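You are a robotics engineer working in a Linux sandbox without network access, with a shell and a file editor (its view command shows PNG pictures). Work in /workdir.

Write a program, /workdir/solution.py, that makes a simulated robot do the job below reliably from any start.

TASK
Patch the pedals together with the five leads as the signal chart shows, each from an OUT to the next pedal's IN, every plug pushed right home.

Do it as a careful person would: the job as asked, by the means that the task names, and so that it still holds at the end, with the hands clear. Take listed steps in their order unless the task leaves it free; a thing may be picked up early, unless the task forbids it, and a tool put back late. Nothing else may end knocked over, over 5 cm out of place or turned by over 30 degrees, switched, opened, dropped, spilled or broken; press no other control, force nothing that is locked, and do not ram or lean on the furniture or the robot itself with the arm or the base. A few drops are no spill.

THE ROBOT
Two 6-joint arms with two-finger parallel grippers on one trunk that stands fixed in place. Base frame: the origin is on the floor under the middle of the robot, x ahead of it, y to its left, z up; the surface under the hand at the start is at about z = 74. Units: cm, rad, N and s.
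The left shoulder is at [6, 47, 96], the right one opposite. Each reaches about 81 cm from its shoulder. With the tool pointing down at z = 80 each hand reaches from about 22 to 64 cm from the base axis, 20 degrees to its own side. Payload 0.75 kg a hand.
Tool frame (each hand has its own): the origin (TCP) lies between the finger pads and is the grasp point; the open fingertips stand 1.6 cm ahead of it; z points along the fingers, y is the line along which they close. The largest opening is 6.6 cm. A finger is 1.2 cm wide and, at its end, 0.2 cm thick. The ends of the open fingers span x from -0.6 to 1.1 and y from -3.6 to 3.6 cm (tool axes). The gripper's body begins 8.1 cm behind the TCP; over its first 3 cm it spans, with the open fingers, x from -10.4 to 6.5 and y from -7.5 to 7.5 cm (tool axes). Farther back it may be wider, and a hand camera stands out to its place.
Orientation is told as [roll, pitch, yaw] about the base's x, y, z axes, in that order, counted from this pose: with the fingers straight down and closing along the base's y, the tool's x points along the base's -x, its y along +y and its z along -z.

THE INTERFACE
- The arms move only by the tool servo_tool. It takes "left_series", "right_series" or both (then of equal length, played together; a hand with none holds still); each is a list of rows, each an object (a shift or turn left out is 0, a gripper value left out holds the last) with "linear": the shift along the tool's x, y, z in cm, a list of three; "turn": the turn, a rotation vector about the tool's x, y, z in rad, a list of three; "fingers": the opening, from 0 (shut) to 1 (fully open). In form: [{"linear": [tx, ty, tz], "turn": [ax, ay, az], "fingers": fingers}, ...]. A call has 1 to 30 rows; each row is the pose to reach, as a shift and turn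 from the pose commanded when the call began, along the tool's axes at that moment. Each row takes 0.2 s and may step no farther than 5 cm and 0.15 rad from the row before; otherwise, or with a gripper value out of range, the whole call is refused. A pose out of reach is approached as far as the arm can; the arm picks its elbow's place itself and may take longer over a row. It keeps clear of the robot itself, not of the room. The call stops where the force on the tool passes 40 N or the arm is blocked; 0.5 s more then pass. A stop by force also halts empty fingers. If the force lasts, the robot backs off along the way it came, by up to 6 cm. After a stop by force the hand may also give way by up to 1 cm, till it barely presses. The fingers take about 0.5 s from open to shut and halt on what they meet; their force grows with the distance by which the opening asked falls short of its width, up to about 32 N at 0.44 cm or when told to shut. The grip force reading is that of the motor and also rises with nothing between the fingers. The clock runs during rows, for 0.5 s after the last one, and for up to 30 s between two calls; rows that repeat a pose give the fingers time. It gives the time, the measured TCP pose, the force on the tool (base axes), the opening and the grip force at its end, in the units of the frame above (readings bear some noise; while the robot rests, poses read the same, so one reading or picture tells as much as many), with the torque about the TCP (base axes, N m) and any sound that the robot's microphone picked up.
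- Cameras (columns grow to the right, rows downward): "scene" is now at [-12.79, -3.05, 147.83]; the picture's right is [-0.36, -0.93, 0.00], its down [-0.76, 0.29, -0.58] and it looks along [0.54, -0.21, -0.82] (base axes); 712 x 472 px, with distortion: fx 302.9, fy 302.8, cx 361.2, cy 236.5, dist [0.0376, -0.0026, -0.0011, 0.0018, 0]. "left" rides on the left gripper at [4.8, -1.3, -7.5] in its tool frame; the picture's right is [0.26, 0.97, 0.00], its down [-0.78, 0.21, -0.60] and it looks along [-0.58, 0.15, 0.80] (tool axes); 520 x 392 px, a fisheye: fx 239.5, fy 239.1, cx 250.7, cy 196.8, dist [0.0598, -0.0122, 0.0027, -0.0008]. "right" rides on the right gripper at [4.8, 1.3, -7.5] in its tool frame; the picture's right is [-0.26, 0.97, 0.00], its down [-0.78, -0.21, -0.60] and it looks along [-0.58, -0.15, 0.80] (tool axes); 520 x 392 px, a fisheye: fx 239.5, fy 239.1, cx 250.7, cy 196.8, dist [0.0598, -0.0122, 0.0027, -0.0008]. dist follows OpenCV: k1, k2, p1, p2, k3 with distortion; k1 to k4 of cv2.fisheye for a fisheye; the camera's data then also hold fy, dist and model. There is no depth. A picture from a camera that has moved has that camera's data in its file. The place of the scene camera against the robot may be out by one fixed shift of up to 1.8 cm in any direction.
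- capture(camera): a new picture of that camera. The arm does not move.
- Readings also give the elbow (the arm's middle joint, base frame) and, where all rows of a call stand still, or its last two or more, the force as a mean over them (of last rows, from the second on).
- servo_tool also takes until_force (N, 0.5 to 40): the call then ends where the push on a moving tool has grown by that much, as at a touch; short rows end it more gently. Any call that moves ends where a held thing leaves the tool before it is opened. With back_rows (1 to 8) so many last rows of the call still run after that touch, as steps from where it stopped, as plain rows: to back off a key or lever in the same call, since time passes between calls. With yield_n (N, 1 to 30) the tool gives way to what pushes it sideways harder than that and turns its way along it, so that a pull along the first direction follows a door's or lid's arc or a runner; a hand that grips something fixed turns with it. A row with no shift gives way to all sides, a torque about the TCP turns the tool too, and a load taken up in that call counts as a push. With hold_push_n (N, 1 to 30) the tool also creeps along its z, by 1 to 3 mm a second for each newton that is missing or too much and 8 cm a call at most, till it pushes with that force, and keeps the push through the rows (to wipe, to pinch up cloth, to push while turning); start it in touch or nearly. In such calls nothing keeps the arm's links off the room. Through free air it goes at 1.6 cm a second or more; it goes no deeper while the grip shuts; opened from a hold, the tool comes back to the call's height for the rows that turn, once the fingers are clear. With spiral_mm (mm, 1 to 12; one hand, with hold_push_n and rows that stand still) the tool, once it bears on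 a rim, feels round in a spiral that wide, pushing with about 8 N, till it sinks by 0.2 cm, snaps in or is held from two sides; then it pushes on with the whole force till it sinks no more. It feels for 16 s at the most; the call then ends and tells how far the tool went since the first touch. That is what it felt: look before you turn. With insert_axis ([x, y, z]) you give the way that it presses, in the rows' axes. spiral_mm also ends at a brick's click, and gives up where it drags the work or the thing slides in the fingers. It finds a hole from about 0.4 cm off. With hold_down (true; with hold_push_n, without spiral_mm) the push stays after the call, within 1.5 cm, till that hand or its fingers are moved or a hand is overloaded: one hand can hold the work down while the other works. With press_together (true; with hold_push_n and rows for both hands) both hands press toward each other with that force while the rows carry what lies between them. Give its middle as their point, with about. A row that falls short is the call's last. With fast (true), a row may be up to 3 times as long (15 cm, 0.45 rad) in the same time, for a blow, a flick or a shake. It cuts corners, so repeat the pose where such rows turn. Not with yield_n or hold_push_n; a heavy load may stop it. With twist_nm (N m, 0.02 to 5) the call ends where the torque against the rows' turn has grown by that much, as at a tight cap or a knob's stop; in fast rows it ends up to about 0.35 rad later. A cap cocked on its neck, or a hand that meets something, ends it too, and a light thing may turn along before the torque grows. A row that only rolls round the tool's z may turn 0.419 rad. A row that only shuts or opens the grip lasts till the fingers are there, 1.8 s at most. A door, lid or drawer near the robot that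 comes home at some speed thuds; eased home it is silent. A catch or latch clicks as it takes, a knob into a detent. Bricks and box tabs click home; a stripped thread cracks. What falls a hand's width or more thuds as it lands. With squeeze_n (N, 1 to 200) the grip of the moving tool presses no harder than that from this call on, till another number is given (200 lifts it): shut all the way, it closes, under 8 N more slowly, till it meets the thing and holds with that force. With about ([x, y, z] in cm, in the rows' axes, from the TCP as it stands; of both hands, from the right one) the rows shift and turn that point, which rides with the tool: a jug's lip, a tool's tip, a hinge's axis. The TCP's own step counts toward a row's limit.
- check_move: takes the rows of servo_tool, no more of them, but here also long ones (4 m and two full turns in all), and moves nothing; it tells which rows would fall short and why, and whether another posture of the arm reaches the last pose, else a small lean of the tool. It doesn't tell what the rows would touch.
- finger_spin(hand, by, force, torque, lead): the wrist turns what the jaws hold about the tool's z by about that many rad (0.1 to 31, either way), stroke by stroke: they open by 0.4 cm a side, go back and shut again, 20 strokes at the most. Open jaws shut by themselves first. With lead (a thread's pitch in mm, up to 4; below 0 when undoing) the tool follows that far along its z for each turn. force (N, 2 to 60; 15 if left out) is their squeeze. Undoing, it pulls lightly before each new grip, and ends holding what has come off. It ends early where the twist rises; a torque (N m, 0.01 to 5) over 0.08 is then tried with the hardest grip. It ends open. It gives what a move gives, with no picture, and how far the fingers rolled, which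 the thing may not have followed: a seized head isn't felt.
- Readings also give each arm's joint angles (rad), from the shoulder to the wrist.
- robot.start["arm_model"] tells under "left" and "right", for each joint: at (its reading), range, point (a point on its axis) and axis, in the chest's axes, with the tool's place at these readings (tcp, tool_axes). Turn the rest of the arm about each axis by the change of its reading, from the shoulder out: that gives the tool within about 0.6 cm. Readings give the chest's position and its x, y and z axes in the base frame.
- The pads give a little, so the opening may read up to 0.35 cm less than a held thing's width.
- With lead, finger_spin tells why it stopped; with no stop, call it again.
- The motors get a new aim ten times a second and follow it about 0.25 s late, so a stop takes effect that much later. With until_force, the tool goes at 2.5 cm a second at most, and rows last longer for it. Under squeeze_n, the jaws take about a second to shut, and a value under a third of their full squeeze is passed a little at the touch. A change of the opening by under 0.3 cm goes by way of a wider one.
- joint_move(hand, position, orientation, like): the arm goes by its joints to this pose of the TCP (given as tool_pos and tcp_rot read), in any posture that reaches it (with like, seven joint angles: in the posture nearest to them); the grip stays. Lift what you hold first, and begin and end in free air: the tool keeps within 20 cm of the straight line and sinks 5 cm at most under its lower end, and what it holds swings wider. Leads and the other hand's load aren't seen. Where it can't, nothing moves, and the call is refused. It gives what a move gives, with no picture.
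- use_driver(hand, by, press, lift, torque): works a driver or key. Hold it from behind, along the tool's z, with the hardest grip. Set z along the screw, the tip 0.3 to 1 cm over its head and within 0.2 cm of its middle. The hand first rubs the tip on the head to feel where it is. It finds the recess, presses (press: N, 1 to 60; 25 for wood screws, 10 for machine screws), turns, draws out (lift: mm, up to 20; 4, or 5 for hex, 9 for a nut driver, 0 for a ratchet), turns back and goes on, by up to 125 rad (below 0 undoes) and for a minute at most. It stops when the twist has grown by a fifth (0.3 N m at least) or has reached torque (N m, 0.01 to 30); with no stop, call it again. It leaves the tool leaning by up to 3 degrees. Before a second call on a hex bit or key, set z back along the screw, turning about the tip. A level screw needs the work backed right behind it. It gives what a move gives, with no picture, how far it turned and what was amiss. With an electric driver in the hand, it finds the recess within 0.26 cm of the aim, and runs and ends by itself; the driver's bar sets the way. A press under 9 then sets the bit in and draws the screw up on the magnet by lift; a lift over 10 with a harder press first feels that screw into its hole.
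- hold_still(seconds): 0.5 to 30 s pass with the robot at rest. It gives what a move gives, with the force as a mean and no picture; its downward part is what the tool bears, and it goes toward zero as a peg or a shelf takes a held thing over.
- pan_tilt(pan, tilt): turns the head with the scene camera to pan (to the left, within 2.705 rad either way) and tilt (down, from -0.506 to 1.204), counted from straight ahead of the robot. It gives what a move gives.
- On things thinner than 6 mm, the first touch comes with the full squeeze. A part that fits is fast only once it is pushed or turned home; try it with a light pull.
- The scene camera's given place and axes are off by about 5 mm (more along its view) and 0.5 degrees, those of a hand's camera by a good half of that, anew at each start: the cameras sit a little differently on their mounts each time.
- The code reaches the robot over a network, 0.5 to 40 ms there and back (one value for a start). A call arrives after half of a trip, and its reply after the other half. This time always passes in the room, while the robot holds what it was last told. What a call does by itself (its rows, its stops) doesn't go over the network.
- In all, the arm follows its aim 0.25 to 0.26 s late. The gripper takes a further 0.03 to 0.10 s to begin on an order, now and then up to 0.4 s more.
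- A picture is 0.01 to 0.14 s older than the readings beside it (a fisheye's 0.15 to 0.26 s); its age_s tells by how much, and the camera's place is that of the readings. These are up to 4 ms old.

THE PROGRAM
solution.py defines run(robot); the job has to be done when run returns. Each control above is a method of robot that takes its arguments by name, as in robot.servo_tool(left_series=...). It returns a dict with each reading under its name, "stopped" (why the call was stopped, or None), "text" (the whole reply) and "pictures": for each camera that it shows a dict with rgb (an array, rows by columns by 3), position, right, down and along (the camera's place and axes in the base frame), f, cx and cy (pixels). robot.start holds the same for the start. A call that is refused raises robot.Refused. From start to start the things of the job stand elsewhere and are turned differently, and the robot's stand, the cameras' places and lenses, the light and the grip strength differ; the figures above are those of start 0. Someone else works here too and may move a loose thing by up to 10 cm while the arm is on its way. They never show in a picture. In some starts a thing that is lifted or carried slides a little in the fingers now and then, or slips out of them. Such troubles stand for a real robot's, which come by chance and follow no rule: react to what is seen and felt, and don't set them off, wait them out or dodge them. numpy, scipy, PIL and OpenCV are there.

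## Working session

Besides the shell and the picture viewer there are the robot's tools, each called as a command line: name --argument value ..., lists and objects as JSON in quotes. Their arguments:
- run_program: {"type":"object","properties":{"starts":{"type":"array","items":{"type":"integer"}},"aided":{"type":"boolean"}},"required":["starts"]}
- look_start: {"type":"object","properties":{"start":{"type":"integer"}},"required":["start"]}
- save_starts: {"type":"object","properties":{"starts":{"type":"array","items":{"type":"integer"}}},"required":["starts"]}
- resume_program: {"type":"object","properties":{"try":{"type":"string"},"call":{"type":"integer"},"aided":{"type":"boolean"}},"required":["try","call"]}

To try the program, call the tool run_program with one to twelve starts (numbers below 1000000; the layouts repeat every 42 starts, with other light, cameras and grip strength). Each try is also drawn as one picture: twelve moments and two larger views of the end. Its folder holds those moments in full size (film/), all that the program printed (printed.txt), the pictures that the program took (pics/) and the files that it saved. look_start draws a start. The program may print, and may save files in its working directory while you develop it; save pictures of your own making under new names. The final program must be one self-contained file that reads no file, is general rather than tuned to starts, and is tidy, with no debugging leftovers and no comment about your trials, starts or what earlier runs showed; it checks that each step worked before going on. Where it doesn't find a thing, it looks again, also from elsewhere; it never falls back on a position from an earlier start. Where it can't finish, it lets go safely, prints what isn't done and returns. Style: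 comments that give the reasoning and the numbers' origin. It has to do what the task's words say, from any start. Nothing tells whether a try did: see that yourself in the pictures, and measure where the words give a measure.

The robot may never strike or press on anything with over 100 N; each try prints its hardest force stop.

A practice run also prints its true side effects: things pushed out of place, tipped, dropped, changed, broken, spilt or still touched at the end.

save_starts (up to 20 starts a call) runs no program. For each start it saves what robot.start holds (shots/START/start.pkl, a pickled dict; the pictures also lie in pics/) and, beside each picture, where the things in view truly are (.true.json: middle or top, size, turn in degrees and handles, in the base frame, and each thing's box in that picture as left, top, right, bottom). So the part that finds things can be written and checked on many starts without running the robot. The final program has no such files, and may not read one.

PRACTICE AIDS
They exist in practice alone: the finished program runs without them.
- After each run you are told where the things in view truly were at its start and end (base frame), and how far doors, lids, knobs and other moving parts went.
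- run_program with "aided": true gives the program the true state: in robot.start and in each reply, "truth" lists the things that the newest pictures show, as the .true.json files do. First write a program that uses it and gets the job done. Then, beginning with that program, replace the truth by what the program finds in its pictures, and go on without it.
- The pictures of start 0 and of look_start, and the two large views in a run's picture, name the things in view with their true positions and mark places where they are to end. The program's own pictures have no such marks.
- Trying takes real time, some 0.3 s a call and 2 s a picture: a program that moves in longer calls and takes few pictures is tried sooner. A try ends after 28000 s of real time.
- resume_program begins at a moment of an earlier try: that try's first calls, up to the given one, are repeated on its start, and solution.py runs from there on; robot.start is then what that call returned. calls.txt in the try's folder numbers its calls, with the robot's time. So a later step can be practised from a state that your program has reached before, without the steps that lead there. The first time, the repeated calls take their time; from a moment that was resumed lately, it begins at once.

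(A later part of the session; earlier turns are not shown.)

```bash
cd /workdir && cat src/b_vision.py
```

```text
# ---------------------------------------------------------------- pictures and template matching

def tint(rgb):
    """Red against green, blue against yellow, and brightness, all as logarithms.

    Light then only adds a constant. Brightness gets less weight, as shadows and glare upset it, and
    the 8 levels added keep the grain of dark pixels down.
    """
    r, g, b = np.moveaxis(np.log(np.asarray(rgb, np.float32) + 8), -1, 0)
    return np.stack([r - g, b - (r + g) / 2, .2 * (r + g + b)], -1)


class View:
    """A picture with its camera's pose. The fourth channel is 1 where the room can be seen."""

    def __init__(self, picture):
        self.lens = picture
        self.eye = np.array(picture['position'], float)
        self.axes = np.array([picture['right'], picture['down'], picture['along']], float).T
        rows, columns = np.indices(picture['rgb'].shape[:2])
        lit = np.hypot(columns - picture['cx'], rows - picture['cy']) < 1.17 * picture['f']  # a fisheye's circle
        self.image = np.dstack([tint(picture['rgb']), lit | (picture['model'] != 'fisheye')]).astype(np.float32)

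    def project(self, points, eye=None, axes=None):
        eye, axes = (self.eye, self.axes) if eye is None else (eye, axes)
        x, y, z = np.moveaxis((points - eye) @ axes, -1, 0)
        k = self.lens['dist']
        if self.lens['model'] == 'fisheye':
            radius = np.hypot(x, y) + 1e-9
            angle = np.arctan2(radius, z)
            a2 = angle * angle
            scale = angle * (1 + a2 * (k[0] + a2 * (k[1] + a2 * (k[2] + a2 * k[3])))) / radius
            x, y = x * scale, y * scale
        else:
            x, y = x / np.maximum(z, 1), y / np.maximum(z, 1)
            r2 = x * x + y * y
            scale = 1 + r2 * (k[0] + r2 * (k[1] + r2 * k[4]))
            x, y = (x * scale + 2 * k[2] * x * y + k[3] * (r2 + 2 * x * x),
                    y * scale + 2 * k[3] * x * y + k[2] * (r2 + 2 * y * y))
        return np.stack([x * self.lens['f'] + self.lens['cx'], y * self.lens['fy'] + self.lens['cy']], -1)

    def sample(self, points):
        """The picture at a two-dimensional array of points of the room."""
        return cv2.remap(self.image, self.project(points).astype(np.float32), None, cv2.INTER_LINEAR)

    def silhouette(self, corners):
        """The pixels that the convex body with these corners covers. Its edges bend in the picture."""
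        share = np.linspace(0, 1, 6)[:, None, None, None]
        edges = share * corners[:, None] + (1 - share) * corners[None]
        outline = cv2.convexHull(np.rint(8 * self.project(edges.reshape(-1, 3))).astype(np.int32))
        return cv2.fillConvexPoly(np.zeros(self.image.shape[:2], np.uint8), outline, 1, shift=3)

    def hide(self, corners):
        self.image[self.silhouette(corners) > 0, 3] = 0


def likeness(seen, template, weight=1.):
    """Correlation (at most 1) of each row of samples with the template, over what can be seen.

    The floors under the variances make faint or mostly hidden matches score low.
    """
    weight = np.broadcast_to(weight, template.shape[:1]).astype(np.float32)
    w = seen[..., 3] * weight / weight.sum()
    share = w.sum(1, keepdims=True) + 1e-6
    weighted = seen[..., :3] * w[..., None]
    sum_seen, sum_template = weighted.sum(1), w @ template
    both = weighted.reshape(len(w), -1) @ template.ravel() - (sum_seen * sum_template / share).sum(1)
    spread = np.einsum('mnc,mnc->m', weighted, seen[..., :3]) - (sum_seen ** 2 / share).sum(1)
    own = w @ (template ** 2).sum(1) - (sum_template ** 2 / share).sum(1)
    return both / np.sqrt((spread + .004) * (own + .1 * template.var(0).sum()))


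def climb(score, starts, steps, halvings=3):
    """The best of some starting poses, bettered by a pattern search: (pose, its score)."""
    starts = np.atleast_2d(starts)
    values = np.concatenate([score(part) for part in np.array_split(starts, len(starts) // 500 + 1)])
    best, value = starts[values.argmax()], values.max()
    pattern = grid(*[(0, -step, step) if step else (0,) for step in steps])
    for _ in range(4 * halvings):
        values = score(best + pattern)
        best, value = best + pattern[values.argmax()], values.max()
        if values.argmax() == 0:
            pattern, halvings = pattern / 2, halvings - 1
            if not halvings:
                break
    return best, float(value)


def laid(poses, points):
    """Points given as (ahead, left, up), put down at each of the poses (x, y, z, heading)."""
    poses = np.atleast_2d(poses)
    frames = np.stack([ahead(poses[:, 3]), leftward(poses[:, 3]), np.tile(UP, (len(poses), 1))], 1)
    return poses[:, None, :3] + points @ frames


def cells(low, high, step):
    """Where to draw a template from low to high: three times as finely as it is sampled."""
    count = 3 * int(round((high - low) / step))
    return low + (np.arange(count) + .5) * (high - low) / count


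def thinned(drawn):
    return drawn[1::3, 1::3].reshape(-1, drawn.shape[-1]).astype(np.float32)


def as_seen(drawn, pixel):
    """The tints of a drawing as a camera gives them: it blurs colour more than brightness.

    pixel is the size of one of the camera's pixels in cells of the drawing.
    """
    tints = tint(cv2.GaussianBlur(drawn, None, max(.7 * pixel, 1), borderType=cv2.BORDER_REPLICATE))
    tints[..., :2] = cv2.GaussianBlur(tints, None, 1.2 * pixel, borderType=cv2.BORDER_REPLICATE)[..., :2]
    return thinned(tints)


def paint_map(tints, paint, ground):
    """How much each pixel is of this paint rather than of the ground, from 0 to 1."""
    wanted, seen = tint(paint) - tint(WOOD), tints[..., :3] - ground
    weights = np.array([1, 1, 1.5 if np.hypot(*tint(paint)[:2]) < .25 else .1], np.float32)
    wanted, seen = wanted * weights, seen * weights
    along = seen @ wanted / (wanted @ wanted)
    aside = np.linalg.norm(seen - along[..., None] * wanted, axis=-1) / np.linalg.norm(wanted)
    return np.clip(1.8 * along - 2 * aside, 0, 1)


# ---------------------------------------------------------------- plugs

def plug_template(eye, pose, lead, step):
    """Sample points on the level plane through a plug's axis, and the tints that the eye sees there."""
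    parts = ((.5, TIP, .32, METAL), (-.1, .5, PLUG_RADIUS, METAL), (-3.5, -.1, PLUG_RADIUS, LEADS[lead]),
             (-4.5, -3.5, .42, RUBBER), (-7, -4.5, .23, LEADS[lead]))
    along, aside = np.meshgrid(cells(-5.8, 4.8, step), cells(-1.25, 1.25, step))
    offset = eye - pose[:3]
    eye_along, eye_aside = offset @ ahead(pose[3]), offset @ leftward(pose[3])
    drawn = np.tile(np.float32(WOOD), along.shape + (1,))
    for height in span(-.6, .6, .1):
        at = along + (eye_along - along) * height / offset[2]
        radius = np.hypot(aside + (eye_aside - aside) * height / offset[2], height)
        for back, front, limit, paint in parts:
            drawn[(at > back) & (at <= front) & (radius < limit)] = paint
    return thinned(np.dstack([along, aside, 0 * along])), as_seen(drawn, 3 * np.linalg.norm(offset) / 270 / step)


def match_plug(view, lead, pose, reach, swing, step, fine):
    """The plug of this lead within reach and swing of the pose: (pose, score)."""
    points, template = plug_template(view.eye, pose, lead, step)
    shifts = span(-reach, reach, .4)
    starts = pose + grid(shifts, shifts, [0], span(-swing, swing, .15))
    pose, _ = climb(lambda poses: likeness(view.sample(laid(poses, points)), template),
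                    starts, (.2, .2, 0, .06), 2)
    points, template = plug_template(view.eye, pose, lead, fine)
    return climb(lambda poses: likeness(view.sample(laid(poses, points)), template), pose, (.1, .1, 0, .03))


def match_bent(view, lead, pose, starts, steps, front=np.inf):
    """A plug off the table, near a level pose: ((ahead, left, up, swing, nod), score).

    It swings and nods about the place where it is gripped. What lies beyond front is left out.
    """
    points, template = plug_template(view.eye, pose, lead, .1)
    points, template = points[points[:, 0] < front], template[points[:, 0] < front]
    lever = (points[:, 0] - GRIP)[:, None]

    def score(changes):
        moved = points + changes[:, None, :3] + lever * np.c_[0 * changes[:, 0], changes[:, 3:]][:, None]
        return likeness(view.sample(laid(pose, moved)), template)

    return climb(score, starts, steps)


def plug_corners(pose, front=TIP):
    """Two boxes, around a plug's barrel and around its shaft."""
    return [laid(pose, grid(ends, (-half, half), (-half, half)))[0]
            for ends, half in (((-4.5, .5), .62), ((.5, front), .33))]


def find_plugs(view, lead, low, high, count=2):
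    """Likely plugs of a lead on the table between two corners, best first, as (pose, score)."""
    step = .25
    x, y = np.meshgrid(span(low[0], high[0], step), span(low[1], high[1], step))
    seen = view.sample(np.dstack([x, y, np.full(x.shape, TABLE_Z + PLUG_RADIUS)]))
    # The table's own tint varies with the light, so it is taken from the 8 cm around each place.
    levels = np.clip((seen[::2, ::2, :3] - tint(WOOD)) * 80 + 128, 0, 255).astype(np.uint8)
    ground = cv2.resize((cv2.medianBlur(levels, 17) - np.float32(128)) / 80 + tint(WOOD), x.shape[::-1])
    paint = paint_map(seen, LEADS[lead], ground) * seen[..., 3]
    blobs = cv2.GaussianBlur(paint, None, 2.5) - cv2.GaussianBlur(paint, None, 8)
    found = []
    for _ in range(count + 4):
        peak = np.unravel_index(blobs.argmax(), blobs.shape)
        if blobs[peak] < .08:
            break
        blobs[np.hypot(x - x[peak], y - y[peak]) < 1.8] = 0
        # The blob is the barrel, whose middle lies 1.8 behind the plug's.
        headings = span(-np.pi, np.pi, .17)[1:]
        barrel = np.array([x[peak], y[peak], TABLE_Z + PLUG_RADIUS])
        points, template = plug_template(barrel + np.linalg.norm(view.eye - barrel) * UP, np.r_[barrel, 0], lead, .35)
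        starts = np.vstack([np.c_[barrel + a * ahead(headings) + b * leftward(headings), headings]
                            for a, b in grid(span(.4, 3.2, .7), (-.35, 0, .35))])
        pose, _ = climb(lambda poses: likeness(view.sample(laid(poses, points)), template),
                        starts, (.2, .2, 0, .08), 1)
        # Shaft and cable look alike from afar, so try it the other way round as well.
        reverse = np.r_[pose[:3] - 3.2 * ahead(pose[3]), wrapped(pose[3] + np.pi)]
        found += [match_plug(view, lead, pose, 0, 0, .3, .2), match_plug(view, lead, reverse, .4, 0, .3, .2)]
    found.sort(key=lambda match: -match[1])
    kept = []
    for pose, score in found:
        barrel = pose[:3] - 1.8 * ahead(pose[3])
        if all(np.linalg.norm(barrel - other[:3] + 1.8 * ahead(other[3])) > 1.3 for other, _ in kept):
            kept.append((pose, score))
    return kept


def crossings(view, upper, lower, spot):
    """The points around a spot of the table where the upper lead's cable lies across the lower one's."""
    step = .1
    x, y = np.meshgrid(spot[0] + span(-12, 12, step), spot[1] + span(-12, 12, step))
    seen = view.sample(np.dstack([x, y, np.full(x.shape, TABLE_Z + .4)]))
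    ground = np.median(seen[seen[..., 3] > 0, :3], 0)
    lit = seen[..., 3] * (seen[..., 2] > ground[2] - .05)  # black rubber has a bluish tint
    owner = np.argmax([np.full(x.shape, .5)] + [paint_map(seen, LEADS[lead], ground) * lit for lead in (upper, lower)], 0)
    above, below = (cv2.GaussianBlur(np.float32(owner == k), None, 1.2) for k in (1, 2))

    def both_ways(paint, angle, length):
        shift = np.rint(length / step * ahead(angle)[1::-1]).astype(int)
        return np.minimum(np.roll(paint, shift, (0, 1)), np.roll(paint, -shift, (0, 1)))

    # The upper cable runs through the point, and the lower one shows on both sides, at an angle to it.
    angles = span(0, np.pi, .1)[1:]
    through = np.array([np.minimum(above, both_ways(above, angle, .8)) for angle in angles])
    broken = np.array([np.maximum(both_ways(below, angle, .8), both_ways(below, angle, 1.3)) for angle in angles])
    score = np.max([np.minimum(through[k], broken[np.abs(np.sin(angles - angle)) > .35].max(0))
                    for k, angle in enumerate(angles)], 0) - below
    found = []
    while score.max() > .4:
        peak = np.unravel_index(score.argmax(), score.shape)
        found.append((np.array([x[peak], y[peak]]), score.max()))
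        score[np.hypot(x - x[peak], y - y[peak]) < 2] = 0
    return found


def free_grip(view, pose, failed):
    """Where on a plug's barrel, and how wide open, the fingertips come down on the bare table.

    Returns (place along the plug, opening, area of other plugs and cables that is still in the way).
    """
    along, aside = np.meshgrid(span(-5, 1, .1), span(-3, 3, .1))
    points = np.dstack([along, aside, 0 * along])
    seen = view.sample(laid(pose, points.reshape(-1, 3)).reshape(points.shape))
    ground = np.median(seen[(np.abs(aside) > .8) & (seen[..., 3] > 0), :3], 0)
    busy = np.max([paint_map(seen, paint, ground) for paint in LEADS.values()], 0) * seen[..., 3] > .5
    choices = []
    for place, opening in grid((GRIP + .3, GRIP, GRIP - .4, GRIP - .8, GRIP - 1.2), (2.5, 2, 1.6)):
        under = (np.abs(along - place) < .9) & (np.abs(aside) > .85) & (np.abs(aside) < opening / 2 + .5)
        area = .01 * np.sum(busy & under)
        choices.append((area + .05 * abs(place - GRIP) - .06 * opening + .2 * failed.count(place), place, opening, area))
    return min(choices)[1:]


# ---------------------------------------------------------------- the board and the chart

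class Board:
    """The row of pedals. Its pose is that of the middle of the line of jacks, facing into them.

    Jack 2k is the IN and jack 2k + 1 the OUT of the k-th pedal from the left.
    """

    def __init__(self, pose, pedals):
        self.pose, self.pedals = np.array(pose, float), pedals

    @staticmethod
    def offset(jack):
        return (2.5 - jack // 2) * PEDAL_PITCH + JACK_SIDE * (1 - 2 * (jack % 2))

    def jack(self, jack):
        return self.pose[:3] + self.offset(jack) * leftward(self.pose[3])

    def local(self, points):
        """Points as (past the jacks, to the left, above them)."""
        return (points - self.pose[:3]) @ np.array([ahead(self.pose[3]), leftward(self.pose[3]), UP]).T

    def corners(self, margin=0.):
        half = BOARD_LENGTH / 2 + margin
        box = grid((-margin, BOARD_DEPTH + margin), (-half, half), (-JACK_HEIGHT, 3.2))
        return laid(self.pose, box)[0]

    def plug(self, jack, depth=HOME_DEPTH):
        """The pose of a plug that is this deep in a jack."""
        return np.r_[self.jack(jack) + (depth - TIP) * ahead(self.pose[3]), self.pose[3]]

    def name(self, jack):
        return f"{self.pedals[jack // 2]} {('IN', 'OUT')[jack % 2]}"


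def match_board(view, board):
    """The board near a rough pose, as the head camera sees its pedals' faces and tops: (board, score)."""
    points, paints = [], []
    outline = [(.2, b, b > -.9) for b in span(-2.1, 2.7, .6)] + [(a, 3.1, True) for a in span(1, 10, 1.5)]
    for (depth, height, painted), aside in itertools.product(outline, span(-27.6, 27.6, .4)):
        pedal = int(np.clip(3 - aside / PEDAL_PITCH, 0, 5))
        inside = abs(aside - (2.5 - pedal) * PEDAL_PITCH) < 3.4
        points.append((depth, aside, height))
        paints.append(PEDALS[board.pedals[pedal]] if painted and inside else RUBBER)
    points, template = np.array(points), tint(paints)
    shifts = span(-3, 3, 1.5)
    pose, score = climb(lambda poses: likeness(view.sample(laid(poses, points)), template),
                        board.pose + grid(shifts, shifts, [0], span(-.09, .09, .06)), (.5, .5, .8, .016), 4)
    return Board(pose, board.pedals), score


def follow_board(view, board, first_view, first_board, reach):
    """Where the pedals' tops have got to since the first picture: (board, score). No lead hides them."""
    points = grid(span(-.2, BOARD_DEPTH, .6), span(-BOARD_LENGTH / 2, BOARD_LENGTH / 2, .6), [3.1])
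    template = first_view.sample(laid(first_board.pose, points))[0, :, :3]
    shifts = span(-reach, reach, 1.5)
    pose, score = climb(lambda poses: likeness(view.sample(laid(poses, points)), template),
                        board.pose + grid(shifts, shifts, [0], span(-reach, reach, 2) * .03), (.5, .5, 0, .016), 5)
    return Board(pose, board.pedals), score


def find_board(view):
    """Search the table for six painted tops in a row, and tell the pedals by their paint: (board, score)."""
    step, best = .46, (-np.inf,)
    pitch = round(PEDAL_PITCH / step)
    along, aside = np.meshgrid(span(-22, 22, step), np.arange(130, -131, -1) * step, indexing='ij')
    for heading in span(-.4, .4, .05):
        origin = np.array([52, 0, TABLE_Z + JACK_HEIGHT, heading])
        points = np.dstack([along, aside, np.full(along.shape, 3.1)])
        seen = view.sample(laid(origin, points.reshape(-1, 3)).reshape(points.shape))
        ground = np.median(seen[:along.shape[0] // 3, 60:-60, :3], (0, 1))
        fits = []
        for paint in PEDALS.values():
            painted = paint_map(seen, paint, ground) * seen[..., 3]
            top = cv2.blur(painted, (13, 28))
            fits.append(top - np.maximum(np.roll(top, pitch, 1), np.roll(top, -pitch, 1)) * .7)
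        slots = np.stack([np.array(fits)[..., k * pitch:along.shape[1] - (5 - k) * pitch] for k in range(6)])
        total = slots.max(1).sum(0) + slots.max(0).sum(0)
        row, column = np.unravel_index(total.argmax(), total.shape)
        if total[row, column] > best[0]:
            middle = laid(origin, np.array([[along[row, 0] - 4, aside[0, column] - 2.5 * PEDAL_PITCH, 0]]))
            best = total[row, column], np.r_[middle[0, 0], heading], slots[..., row, column]
    order = linear_sum_assignment(-best[2])[1]
    return match_board(view, Board(best[1], [list(PEDALS)[k] for k in order]))


def read_chart(view, board):
    """The pedals in the chart's order, or None if it can't be made out.

    The chart stands behind the board. It has two rows of three boxes, to be read like text, each in
    its pedal's paint; the white pedal's box is bare paper, so it is the one left over.
    """
    view.hide(board.corners(.5))
    step = .4
    height, aside = np.meshgrid(span(30, -8, step), span(38, -38, step), indexing='ij')
    points = np.dstack([np.full(height.shape, 23.), aside, height])
    seen = view.sample(laid(board.pose, points.reshape(-1, 3)).reshape(points.shape))
    ground = tint(PEDALS['TUNER'])
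    paper = (np.linalg.norm(seen[..., :2] - ground[:2], axis=-1) < .2) * seen[..., 3]
    boxes = {}
    for name, paint in PEDALS.items():
        wanted = (tint(paint) - ground)[:2]
        if not wanted.any():
            continue
        along = (seen[..., :2] - ground[:2]) @ wanted / (wanted @ wanted)
        off = np.linalg.norm(seen[..., :2] - ground[:2] - along[..., None] * wanted, axis=-1)
        painted = np.clip(2 * along - 5 * off / np.linalg.norm(wanted), 0, 1) * seen[..., 3]
        # A box is about 11 by 8 and has paper around it, unlike a bench top of the same paint.
        fit = cv2.blur(painted, (25, 17)) - 1.5 * cv2.blur(painted, (55, 41))
        fit *= cv2.blur(paper.astype(np.float32), (55, 41)) > .25
        peak = np.unravel_index(fit.argmax(), fit.shape)
        if fit[peak] < .15:
            return None
        boxes[name] = np.array([-height[peak], -aside[peak]])
    places = np.array(list(boxes.values()))
    size = np.ptp(places, axis=0)
    places = (places - places.min(0)) / np.maximum(size, 1) * (1, 2)
    slots = (np.rint(places) @ (3, 1)).astype(int).tolist()
    if len(set(slots)) < 5 or np.abs(places - np.rint(places)).max() > .35 or size[0] < 6:
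        return None
    bare = next(name for name in PEDALS if name not in boxes)
    return [dict(zip(slots, boxes)).get(slot, bare) for slot in range(6)]


def face_template(eye, board, pedal, low, high, step):
    """Points between two corners (left, up) of a pedal's face, from its middle, and their tints."""
    name = board.pedals[pedal]
    eye = board.local(eye) - (0, (2.5 - pedal) * PEDAL_PITCH, 0)
    aside, height = np.meshgrid(cells(low[0], high[0], step), cells(low[1], high[1], step))

    def behind(depth):
        return aside + (eye[1] - aside) * depth / eye[0], height + (eye[2] - height) * depth / eye[0]

    # The samples lie in the plane of the rings, which stand 0.2 proud of the face.
    a, b = behind(.2)
    paint = np.float32(PEDALS[name])
    ink = np.float32(RUBBER if name in ('TUNER', 'DRIVE') else PEDALS['TUNER'])
    cover = .35 * (np.abs(a) < .32 * len(name)) * (np.abs(b - 2.2) < .37)
    for label, middle, half in (('IN', JACK_SIDE, .43), ('OUT', -JACK_SIDE, .92)):
        letters = cv2.putText(np.zeros((60, 140), np.uint8), label, (10, 50), cv2.FONT_HERSHEY_SIMPLEX, 1.5, 255, 7)
        left, top, width, tall = cv2.boundingRect(letters)
        where = np.dstack([left + width * (middle + half - a) / (2 * half), top + tall * (1.63 - b) / .63])
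        cover = cover + cv2.remap(letters, where.astype(np.float32), None, cv2.INTER_LINEAR) / 255
    drawn = (paint + cover[..., None] * (ink - paint)).astype(np.float32)
    drawn[(np.abs(a) > 3.35) | (b < -.9)] = HOLE
    for depth in (.2, .1, 0):
        a, b = behind(depth)
        drawn[np.hypot(np.abs(a) - JACK_SIDE, b) < .7] = RING
    drawn[np.hypot(np.abs(aside) - JACK_SIDE, height) < .32] = HOLE
    points = np.dstack([0 * aside, aside + (2.5 - pedal) * PEDAL_PITCH, height])
    return thinned(points), as_seen(drawn, 3 * np.linalg.norm(eye) / 240 / step)


def match_face(view, board, pedal, low, high, step, start, reach):
    """The shift (left, up) at which a part of a pedal's face fits best: (shift, score)."""
    points, template = face_template(view.eye, board, pedal, low, high, step)

    def score(shifts):
        return likeness(view.sample(laid(board.pose, points + np.c_[0 * shifts[:, 0], shifts][:, None])), template)

    shifts = span(-reach, reach, 1.7 * step)
    return climb(score, start + grid(shifts, shifts), (step, step), 4)


def find_jacks(view, board, reach, filled=()):
    """The jacks in a hand's picture, within reach of where they should be: {jack: (pixel, its doubt)}.

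    A free jack is told by its ring, a filled one less exactly by the whole face of its pedal.
    """
    found = {}
    for pedal in range(6):
        sight = (board.jack(2 * pedal) + board.jack(2 * pedal + 1)) / 2 - view.eye
        distance = np.linalg.norm(sight)
        if min(sight @ ahead(board.pose[3]), sight @ view.axes[:, 2]) < .5 * distance or distance > 32:
            continue
        shift, score = match_face(view, board, pedal, (-3.9, -1.6), (3.9, 2.8), .25, np.zeros(2), reach)
        for jack, middle in ((2 * pedal, JACK_SIDE), (2 * pedal + 1, -JACK_SIDE)):
            if jack in filled and score > .6:
                found[jack] = view.project(board.jack(jack) + shift @ (leftward(board.pose[3]), UP)), 3.
            elif jack not in filled and score > .45:
                fine, fit = match_face(view, board, pedal, (middle - 1.3, -1.1), (middle + 1.3, 1.8), .1, shift, .35)
                ring = board.jack(jack) + fine @ (leftward(board.pose[3]), UP)
                around = ring + grid((-.4, .4), (-.4, .4), (-.4, .4))
                if fit > .6 and view.sample(around[None])[..., 3].mean() > .7:
                    found[jack] = view.project(ring), .7
    return found


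def fit_board(view, board, rings):
    """The board, slid on the table so that its jacks fall on the rings that were found."""
    def moved(change):
        return Board(board.pose + (change[0], change[1], 0, change[2]), board.pedals)

    def misses(change):
        seen = [(view.project(moved(change).jack(jack)) - pixel) / doubt for jack, (pixel, doubt) in rings.items()]
        return np.r_[np.ravel(seen), change / (2, 2, .02)]

    return moved(least_squares(misses, np.zeros(3), loss='soft_l1').x)


# ---------------------------------------------------------------- the fingers

# Cuts through a finger as its camera sees it, in tool axes: z, from x to x, and from y to y beyond the pad.
FINGER = ((1.7, -.15, .75, 0, .17), (-2.5, -1.55, 1.5, .43, 2.35), (-4.3, -2.2, 2.65, .68, 2.5),
          (-7.9, -2.95, 1.65, .78, 2.8))


def finger_pieces(opening, side):
    cuts = [[(x, side * (opening / 2 + y), z) for x in (front, back) for y in (inner, outer)]
            for z, front, back, inner, outer in FINGER]
    return [np.array(lower + upper) for lower, upper in zip(cuts, cuts[1:])]


def camera_shift(views, openings):
    """How far a hand's camera truly sits from its given place, or None if the fingertips don't show.

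    The two views, in tool axes, differ only in the opening, so their difference shows four fingertips.
    """
    change = cv2.GaussianBlur(views[0].image - views[1].image, None, .8)
    change = np.tanh(np.linalg.norm(change, axis=-1) / .15)
    view, tips, seen = views[0], [], []
    for opening, side in itertools.product(openings, (1, -1)):
        tips.append((FINGER[0][2], side * opening / 2, FINGER[0][0]))
        pixel = view.project(np.array(tips[-1]))
        u, v = np.rint(pixel).astype(int)
        wedge = cv2.GaussianBlur(np.float32(view.silhouette(finger_pieces(opening, side)[0])), None, 1)
        fit = cv2.matchTemplate(change[v - 42:v + 52, u - 52:u + 52], wedge[v - 12:v + 22, u - 22:u + 22],
                                cv2.TM_CCOEFF_NORMED)
        seen.append(pixel + cv2.minMaxLoc(cv2.resize(fit, None, fx=4, fy=4, interpolation=cv2.INTER_CUBIC))[3]
                    / np.array(4) - 30.375)
    result = least_squares(lambda shift: (view.project(np.array(tips) - shift) - seen).ravel(), np.zeros(3))
    say('fingers', result.x, result.fun.round(1))  #D
    return result.x if np.abs(result.fun).max() < 3.5 else None
```

```bash
cd /workdir && cat src/c_arm.py src/d_plan.py
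```

```text
# ---------------------------------------------------------------- the arms

DOWN = np.diag([-1., 1., -1.])


def attitude(pitch, heading=0., roll=0.):
    """Tool axes with the fingers leaning ahead by pitch, rolled about the level line at that heading."""
    return turned(heading * UP) @ turned([roll, 0, 0]) @ turned([0, -pitch, 0]) @ DOWN


class Arm:
    """One arm, moved in the frame of the head camera's pictures.

    The motors read the joints a little wrong, and each joint stops short of its command by its friction.
    The first is calibrated once; the second is learnt from every free move and added to the commands.
    """
    JOINTS = [0, 1, 3, 4, 5, 6]  # the third of the seven readings is a joint that this arm does not have
    LEVERS = np.array([1, 1, 1, 20, 20, 20.])  # weighs turns against shifts: the tool is 20 cm from the wrist
    STIFFNESS = np.array([150, 150, 230, 60, 60, 30.])  # N m / rad, from the sag under known pushes
    FRICTION = np.array([2.5, 17, 6.5, 4, 4, 3.5]) / 1000  # rad by which a joint trails its command
    SAG = np.array([1, -14, -4, -1, -1, 2]) / 1000  # rad by which its command must lead it against gravity
    REACH = 59.3  # from shoulder to wrist: a little short of the straight arm's 60.5

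    def __init__(self, job, name):
        self.job, self.name, self.side = job, name, 1 if name == 'left' else -1
        model, chest = job.reply['arm_model'][name], np.array(job.reply['chest position'], float)
        self.zero, self.limits = np.array(model['at'])[self.JOINTS], np.array(model['range'])[self.JOINTS]
        self.limits[2, 0] = .4  # the elbow is straight at 0.3, and must not fold over to the other side
        self.pivots = np.array(model['point'])[self.JOINTS] + chest
        self.shafts = np.array(model['axis'])[self.JOINTS]
        self.shafts /= np.linalg.norm(self.shafts, axis=1, keepdims=True)
        self.tool = np.array(model['tcp']) + chest, Rotation.from_matrix(np.array(model['tool_axes']).T).as_matrix()
        self.joint_error, self.base_error = np.zeros(6), np.zeros(3)
        (place, axes), camera = self.reading(), View(job.reply['pictures'][name])
        self.mount = (camera.eye - place) @ axes, axes.T @ camera.axes
        self.camera_shift, self.camera_turn = np.zeros(3), np.zeros(3)
        # Per joint: the middle and the half width of the band in which friction holds it, with covariance.
        self.band = np.c_[self.SAG, self.FRICTION]
        self.band_doubt = np.array([np.diag([.003, .2 * width]) ** 2 for width in self.FRICTION])
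        self.command = self.reading()[0] + .45 * UP, attitude(0)
        self.touches = []  # the heights, against the calibration, at which the fingertips have met the table

    def get(self, key):
        return self.job.reply[f'{self.name}_{key}']

    def reading(self):
        axes = Rotation.from_euler('xyz', self.get('tcp_rot')).as_matrix() @ DOWN
        return np.array(self.get('tool_pos'), float), axes

    def forward(self, joints):
        """The tool's place and axes at these joint angles, and their Jacobian."""
        axes, shift, pivots, shafts = np.eye(3), np.zeros(3), [], []
        for pivot, shaft, angle in zip(self.pivots, self.shafts, joints - self.zero):
            pivots.append(axes @ pivot + shift)
            shafts.append(axes @ shaft)
            axes = axes @ turned(shaft * angle)
            shift = pivots[-1] - axes @ pivot
        place = axes @ self.tool[0] + shift
        return place, axes @ self.tool[1], np.vstack([np.cross(shafts, place - pivots).T, np.array(shafts).T])

    def inverse(self, place, axes, joints):
        """The joint angles near the given ones that come closest to a pose, and the cm that are missing."""
        for _ in range(40):
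            now, now_axes, jacobian = self.forward(joints)
            error = self.LEVERS * np.r_[place - now, turn_of(axes @ now_axes.T)]
            jacobian = self.LEVERS[:, None] * jacobian
            if np.linalg.norm(error) < 1e-4:
                break
            step = np.linalg.solve(jacobian.T @ jacobian + .05 * np.eye(6), jacobian.T @ error)
            joints = np.clip(joints + step * min(1, .4 / np.abs(step).max()), *self.limits.T)
        return joints, np.linalg.norm(error)

    def joints(self):
        return self.inverse(*self.reading(), np.array(self.get('joint angles'))[self.JOINTS])[0]

    def pose(self, joints=None):
        """Where the tool truly is, by the calibration."""
        place, axes, _ = self.forward((self.joints() if joints is None else joints) + self.joint_error)
        return place + self.base_error, axes

    def joints_for(self, place, axes, near):
        return self.inverse(place - self.base_error, axes, near + self.joint_error)[0] - self.joint_error

    def camera(self, joints):
        place, axes = self.pose(joints)
        return place + axes @ (self.mount[0] + self.camera_shift), axes @ turned(self.camera_turn) @ self.mount[1]

    def view(self, picture):
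        """A picture just taken by this hand, set at the camera's true pose and with the fingers masked."""
        view = View(picture)
        view.joints, (place, axes) = self.joints(), self.pose()
        view.eye, view.axes = self.camera(view.joints)
        for side in (1, -1):
            for piece in finger_pieces(self.get('opening') - .06, side):
                view.hide(place + piece @ axes.T)
        return view

    def calibrate(self, sightings):
        """Fit the arm's errors to (view, points of the room, their pixels); returns the typical miss in pixels.

        Each error is weighed against its likely size: the light wrist joints are the least true.
        """
        likely = np.r_[.015, .012, .012, .03, .03, .05, 1.5, 1.5, 1., .004, .004, .004]

        def misses(errors):
            self.joint_error, self.base_error, self.camera_turn = np.split(errors * likely, (6, 9))
            return np.concatenate([(view.project(points, *self.camera(view.joints)) - pixels).ravel()
                                   for view, points, pixels in sightings])

        def robust(errors):
            miss = misses(errors) / .7
            return np.r_[miss / (1 + (miss / 2) ** 2) ** .25, errors]

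        best = least_squares(robust, np.r_[self.joint_error, self.base_error, self.camera_turn] / likely).x
        return np.percentile(np.abs(misses(best)), 75)

    def wrist(self, place, axes):
        """From the shoulder to the wrist, for a pose of the tool."""
        return place - self.base_error - 20 * axes[:, 2] - self.pivots[1]

    def within_reach(self, place, axes):
        wrist = self.wrist(place, axes)
        return place - wrist * max(1 - self.REACH / np.linalg.norm(wrist), 0), axes

    def strain(self, place, axes, easy):
        """A cost for a pose: the arm rubs hard once it is stretched farther than easy, and its wrist turns
        wildly as the tool lines up with the forearm."""
        stretch = np.linalg.norm(self.wrist(place, axes))
        if stretch > self.REACH - 1:
            return 100 + stretch
        joints, missing = self.inverse(place - self.base_error, axes, self.zero)
        return .1 * max(stretch - easy, 0) ** 2 + 100 * max(.4 - joints[4], 0) ** 2 + 100 * (missing > .1)

    def bands(self, joints):
        """The friction bands in this posture. The shoulder sags and rubs more the farther the wrist is out."""
        out = np.linalg.norm(self.wrist(*self.pose(joints))[:2]) - 40
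        return self.band + np.outer([0, out, 0, 0, 0, 0], (-.00048, .0004))

    def play(self, commands, opening=None):
        """Send commanded poses as rows, with more put between them where a step is over a row's limit."""
        poses, (last, last_axes) = [], self.command
        for place, axes in commands:
            turn = turn_of(axes @ last_axes.T)
            count = int(max(np.linalg.norm(place - last) / 4.8, np.linalg.norm(turn) / .14)) + 1
            poses += [(last + (place - last) * k / count, turned(turn * k / count) @ last_axes)
                      for k in range(1, count + 1)]
            last, last_axes = place, axes
        for first in range(0, len(poses), 30):
            origin, frame = self.command
            rows = [{'linear': ((place - origin) @ frame).tolist(), 'turn': turn_of(frame.T @ axes).tolist()}
                    for place, axes in poses[first:first + 30]]
            if opening is not None:
                rows[0]['fingers'] = min(opening / FULL_OPENING, 1.)
            reply = self.job.call('servo_tool', **{f'{self.name}_series': rows})
            self.command = poses[first:first + 30][-1]
            if reply['stopped'] or 'commanded pose is now' in reply['text']:
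                self.command = self.reading()
            if reply['stopped']:
                break
        return reply

    def fingers(self, opening):
        return self.play([self.command] * 4, opening)

    def go(self, place, axes=None, via=(), speed=3., opening=None, free=True):
        """Move along straight lines through the poses in via, at speed cm a row, easing out at the end.

        A free move is one that should touch nothing.
        """
        start = self.joints()
        last, last_axes = self.pose(start)
        axes = last_axes if axes is None else axes
        path, legs = [], list(via) + [(np.asarray(place, float), axes)]
        self.band_doubt += np.diag([1.5e-4, .5e-4]) ** 2 * (4 + np.sum((legs[-1][0] - last) ** 2))
        for number, (goal, goal_axes) in enumerate(legs, 1):
            turn = turn_of(goal_axes @ last_axes.T)
            length = max(np.linalg.norm(goal - last), 30 * np.linalg.norm(turn), 1e-6)
            left = [0.]
            while left[-1] < length:
                left.append(left[-1] + (min(speed, .2 + .8 * left[-1]) if number == len(legs) else speed))
            for share in 1 - np.array(left[-2::-1]) / left[-1]:
                path.append(self.within_reach(last + (goal - last) * share, turned(turn * share) @ last_axes))
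            last, last_axes = goal, goal_axes

        # A joint that has to move is commanded to the near edge of its band, less the doubt about that
        # edge: falling short is put right by a small push more, whereas going back costs the whole band.
        joints, since, commands = start, start.copy(), []
        aim, way, travel = self.inverse(*self.command, start)[0], np.zeros(6), np.zeros(6)
        for pose in path:
            joints = self.joints_for(*pose, joints)
            bands = self.bands(joints)
            for j in np.flatnonzero(np.abs(joints - since) > np.array([.6, .6, .8, 1.5, 1.5, 3]) / 1000):
                change = joints[j] - since[j]
                travel[j] = abs(change) + (travel[j] if change * way[j] > 0 else 0)
                way[j], since[j] = np.sign(change), joints[j]
                edge = np.array([1, way[j]])
                aim[j] = joints[j] + edge @ bands[j] - .4 * way[j] * np.sqrt(edge @ self.band_doubt[j] @ edge)
            commands.append(self.forward(aim)[:2])
        reply = self.play(commands + commands[-1:], opening)
        if free and reply['stopped']:
            raise Trouble(f"the {self.name} arm was stopped: {reply['stopped']}")
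        if free and np.linalg.norm(self.pose()[0] - path[-1][0]) > 2.5:
            raise Trouble(f'the {self.name} arm did not get to where it was sent')
        if free:
            end = self.joints()
            # Where two wrist axes nearly line up, the readings hardly tell their angles apart.
            noise = .02 * np.linalg.norm(np.linalg.pinv(self.LEVERS[:, None] * self.forward(end)[2], 1e-4), axis=1)
            for j in np.flatnonzero(way):
                direct = abs(travel[j] - abs(since[j] - start[j])) < 1e-4
                if direct or travel[j] > .015:
                    stuck = direct and way[j] * (end[j] - start[j]) < .0004
                    surprise = aim[j] - end[j] + .002 * way[j] * stuck - bands[j] @ (1, way[j])
                    if not stuck or surprise * way[j] > 0:
                        self.learn(j, way[j], surprise, noise[j])
        say(self.name, 'to', np.round(place, 1), 'err', (self.pose()[0] - place).round(2), 'rot', np.degrees(turn_of(self.pose()[1] @ axes.T)).round(1), 'dq', ((self.joints() - joints) * 1e3).round(0), 'way', way.astype(int), 'c', (self.band[:, 0] * 1e3).round(0), 'w', (self.band[:, 1] * 1e3).round(0), 'F', np.round(self.get('force')), reply['stopped'] or '')  #D
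        return reply

    def learn(self, joint, way, surprise, noise):
        """One Kalman step for a joint's friction band, from how much more it trailed than was expected."""
        edge, doubt = np.array([1, way]), self.band_doubt[joint]
        gain = doubt @ edge / (edge @ doubt @ edge + noise ** 2)
        sag, friction = self.SAG[joint], self.FRICTION[joint]
        self.band[joint] = np.clip(self.band[joint] + gain * surprise, (sag - .02, .5 * friction),
                                   (sag + .02, 1.8 * friction))
        doubt -= np.outer(gain, edge @ doubt)

    def pressing(self, place, axes, way, force, at):
        """The command for a pose reached along way, with a force borne at an offset from the tool."""
        joints = self.joints_for(place, axes, self.joints())
        jacobian, bands = self.forward(joints)[2], self.bands(joints)
        ways = np.clip(np.linalg.solve(jacobian, np.r_[way, 0, 0, 0]) / .002, -1, 1)
        give = jacobian.T @ np.r_[force, np.cross(at, force)] / 100 / self.STIFFNESS
        return self.forward(joints + bands[:, 0] + ways * bands[:, 1] + give)[:2]

    def press(self, place, axes, way, force=0., at=np.zeros(3)):
        """Glide toward a pose along way, with so much more force than it takes to move freely."""
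        (last, last_axes), (goal, goal_axes) = self.command, self.pressing(place, axes, way, force * way, at)
        turn = turn_of(goal_axes @ last_axes.T)
        return self.play([(last + (goal - last) * k, turned(turn * k) @ last_axes) for k in (.35, .7, 1, 1)])

    def relax(self):
        """Take the strain off whatever the tool touches, by commanding the middle of every band."""
        joints = self.joints()
        return self.play([self.forward(joints + self.bands(joints)[:, 0])[:2]] * 2)

    def holding(self):
        """Whether the fingers are shut on a barrel: 1.3 thick, less what the pads give."""
        return .9 < self.get('opening') < 1.38


# ---------------------------------------------------------------- planning

def body(pose):
    """Points along a plug, seen from above."""
    return pose[:2] + np.outer(span(-3, 3, 1), ahead(pose[3])[:2])


def cable(poses):
    """Roughly where a lead's cable runs, from plug to plug: two legs of 11 and, between them, a half circle."""
    first, last = (pose[:2] - 4.5 * ahead(pose[3])[:2] for pose in (poses[0], poses[-1]))
    heading = poses[0][3] + wrapped(poses[-1][3] - poses[0][3]) / 2
    apart = (first - last) @ leftward(heading)[:2]
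    centre = (first + last) / 2 - np.sqrt(max(11 ** 2 - (abs(apart) / 2 - 2.6) ** 2, 0)) * ahead(heading)[:2]
    bend = centre + 2.6 * ahead(heading + np.copysign(span(.5, 1.5, .1) * np.pi, apart))[:, :2]
    return np.vstack([np.linspace(first, bend[0], 15), bend[1:-1], np.linspace(bend[-1], last, 15)])


def outline(poses):
    return np.vstack([cable(poses)] + [body(pose) for pose in poses])


def share_along(poses, point):
    """How far along a lead's cable a point lies, from 0 at its first plug to 1 at its last."""
    distances = np.linalg.norm(cable(poses) - point, axis=1)
    return distances.argmin() / (len(distances) - 1)


def hindrance(points, pose, room):
    """From 0 to about room: how far these points come into the room that fingers need around a plug."""
    return max(room - np.linalg.norm(points[:, None] - body(pose), axis=-1).min(), 0) ** 2 / room


def splay(apart):
    """How far a loose plug turns away from the other of its lead when they are this far apart."""
    return np.sign(apart) * np.interp(abs(apart), (5, 8, 11, 15), (0, .25, .7, .9))


def landing(board, jack, pose):
    """Where the second plug of a lead gets to from this pose while the first is put into a jack.

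    The cable is a springy U. If the first plug moves away sideways, it opens into a V and the second
    stays back, at most 14.5 to the side. If not, the U shoves the second plug up to the board.
    """
    depth, left, height = board.local(pose[:3]) - (0, board.offset(jack), 0)
    apart = np.sign(left) * np.interp(abs(left), (0, 5, 7, 12, 18), (1, 8, 10.5, 12, 14.5))
    depth = np.interp(abs(left), (5, 7, 12, 18), (-4, *[min(.6 * depth - 2.3, -5)] * 2, -9.5))
    place = laid(board.pose, np.array([[depth, board.offset(jack) + apart, height]]))[0, 0]
    return np.r_[place, board.pose[3] + splay(apart)]


def plan(board, links, done, plugs, failures):
    """Which plug of which untouched lead goes into which jack next: (lead, pose, jack).

    Any lead fits any link, so all orders are weighed by how free each plug will lie when its turn
    comes: of the leads still on the table, and of the finished ones that hang over it.
    """
    hanging = {link: outline([board.plug(jack) for jack in link]) for link in links}
    lying = {lead: outline(poses) for lead, poses in plugs.items()}

    @functools.cache
    def costs(lead, plug, link, jack):
        """The cost of this start in itself, and what each other lead and each other link adds to it."""
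        first, second = plugs[lead][plug], plugs[lead][plug - 1]
        left, other_left = (board.local(pose[:3])[1] - board.offset(jack) for pose in (first, second))
        landed = landing(board, jack, second)
        crossed = other_left * (board.offset(sum(link) - jack) - board.offset(jack)) < 0
        twisted = other_left * (second[:3] - first[:3]) @ leftward(first[3]) <= 0
        own = .003 * left ** 2 + .2 * np.clip(9 - abs(other_left), 0, 5) ** 2 + 3 * crossed + 3 * twisted
        dragged = [second + (landed - second) * share for share in (.33, .67)]

        def added(points, room):
            return (hindrance(points, first, room) + hindrance(points, landed, room + .5)
                    + .4 * max(hindrance(points, pose, room) for pose in dragged))

        return own + failures(lead, first), {**{other: added(lying[other], 2.5) for other in lying},
                                             **{other: added(hanging[other], 3.5) for other in links}}

    @functools.cache
    def best(leads, hung):
        choices = []
        for lead, link in itertools.product(leads, set(links) - hung):
            rest = best(leads - {lead}, hung | {link})[0]
            for plug, jack in itertools.product(range(len(plugs[lead])), link):
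                own, added = costs(lead, plug, link, jack)
                choices.append((rest + own + sum(added[other] for other in (leads - {lead}) | hung), lead, plug, jack))
        return min(choices, default=(0.,))

    cost, lead, plug, jack = best(frozenset(plugs), frozenset(done))
    say('plan', round(cost, 1), lead, plug, jack, 'landing', landing(board, jack, plugs[lead][plug - 1]))  #D
    return lead, plugs[lead][plug], jack


# The platform that the arms stand on, and points on the outside of a hand (tool axes).
PLATFORM = np.array([[-30, -70, 60], [18., 70, 83]])
HAND = np.vstack([grid((-10.4, -3, 6.5), (-2.5, 2.5), (-8.1, -11)), grid((-3, 3), (-7.5, -4, 4, 7.5), (-8.1, -11))]
                 + [(piece[:4] + share * (piece[4:] - piece[:4]))
                    for side in (1, -1) for piece in finger_pieces(2.8, side) for share in (0, .25, .5, .75)])


def clearance(points, low, high):
    """The least distance of the points from a box, negative inside."""
    outside = np.maximum(low - points, points - high)
    return np.min(np.linalg.norm(np.maximum(outside, 0), axis=1) + np.minimum(outside.max(1), 0))


def grip_place(pose, axes, opening=0., along=GRIP):
    """Where the tool stands with its pads on a plug's barrel and its lowest fingertip level with its underside."""
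    tips = grid((-.15, 1.05), (-opening / 2, opening / 2), [1.6]) @ axes.T
    height = pose[2] - PLUG_RADIUS - tips[:, 2].min()
    # The pads meet the barrel at the height of its axis, 0.45 to the camera's side of the tool's z.
    pad = axes @ (.45, 0, 0) + axes[:, 2] * (pose[2] - height - .45 * axes[2, 0]) / axes[2, 2]
    return pose[:3] + along * ahead(pose[3]) - pad
```

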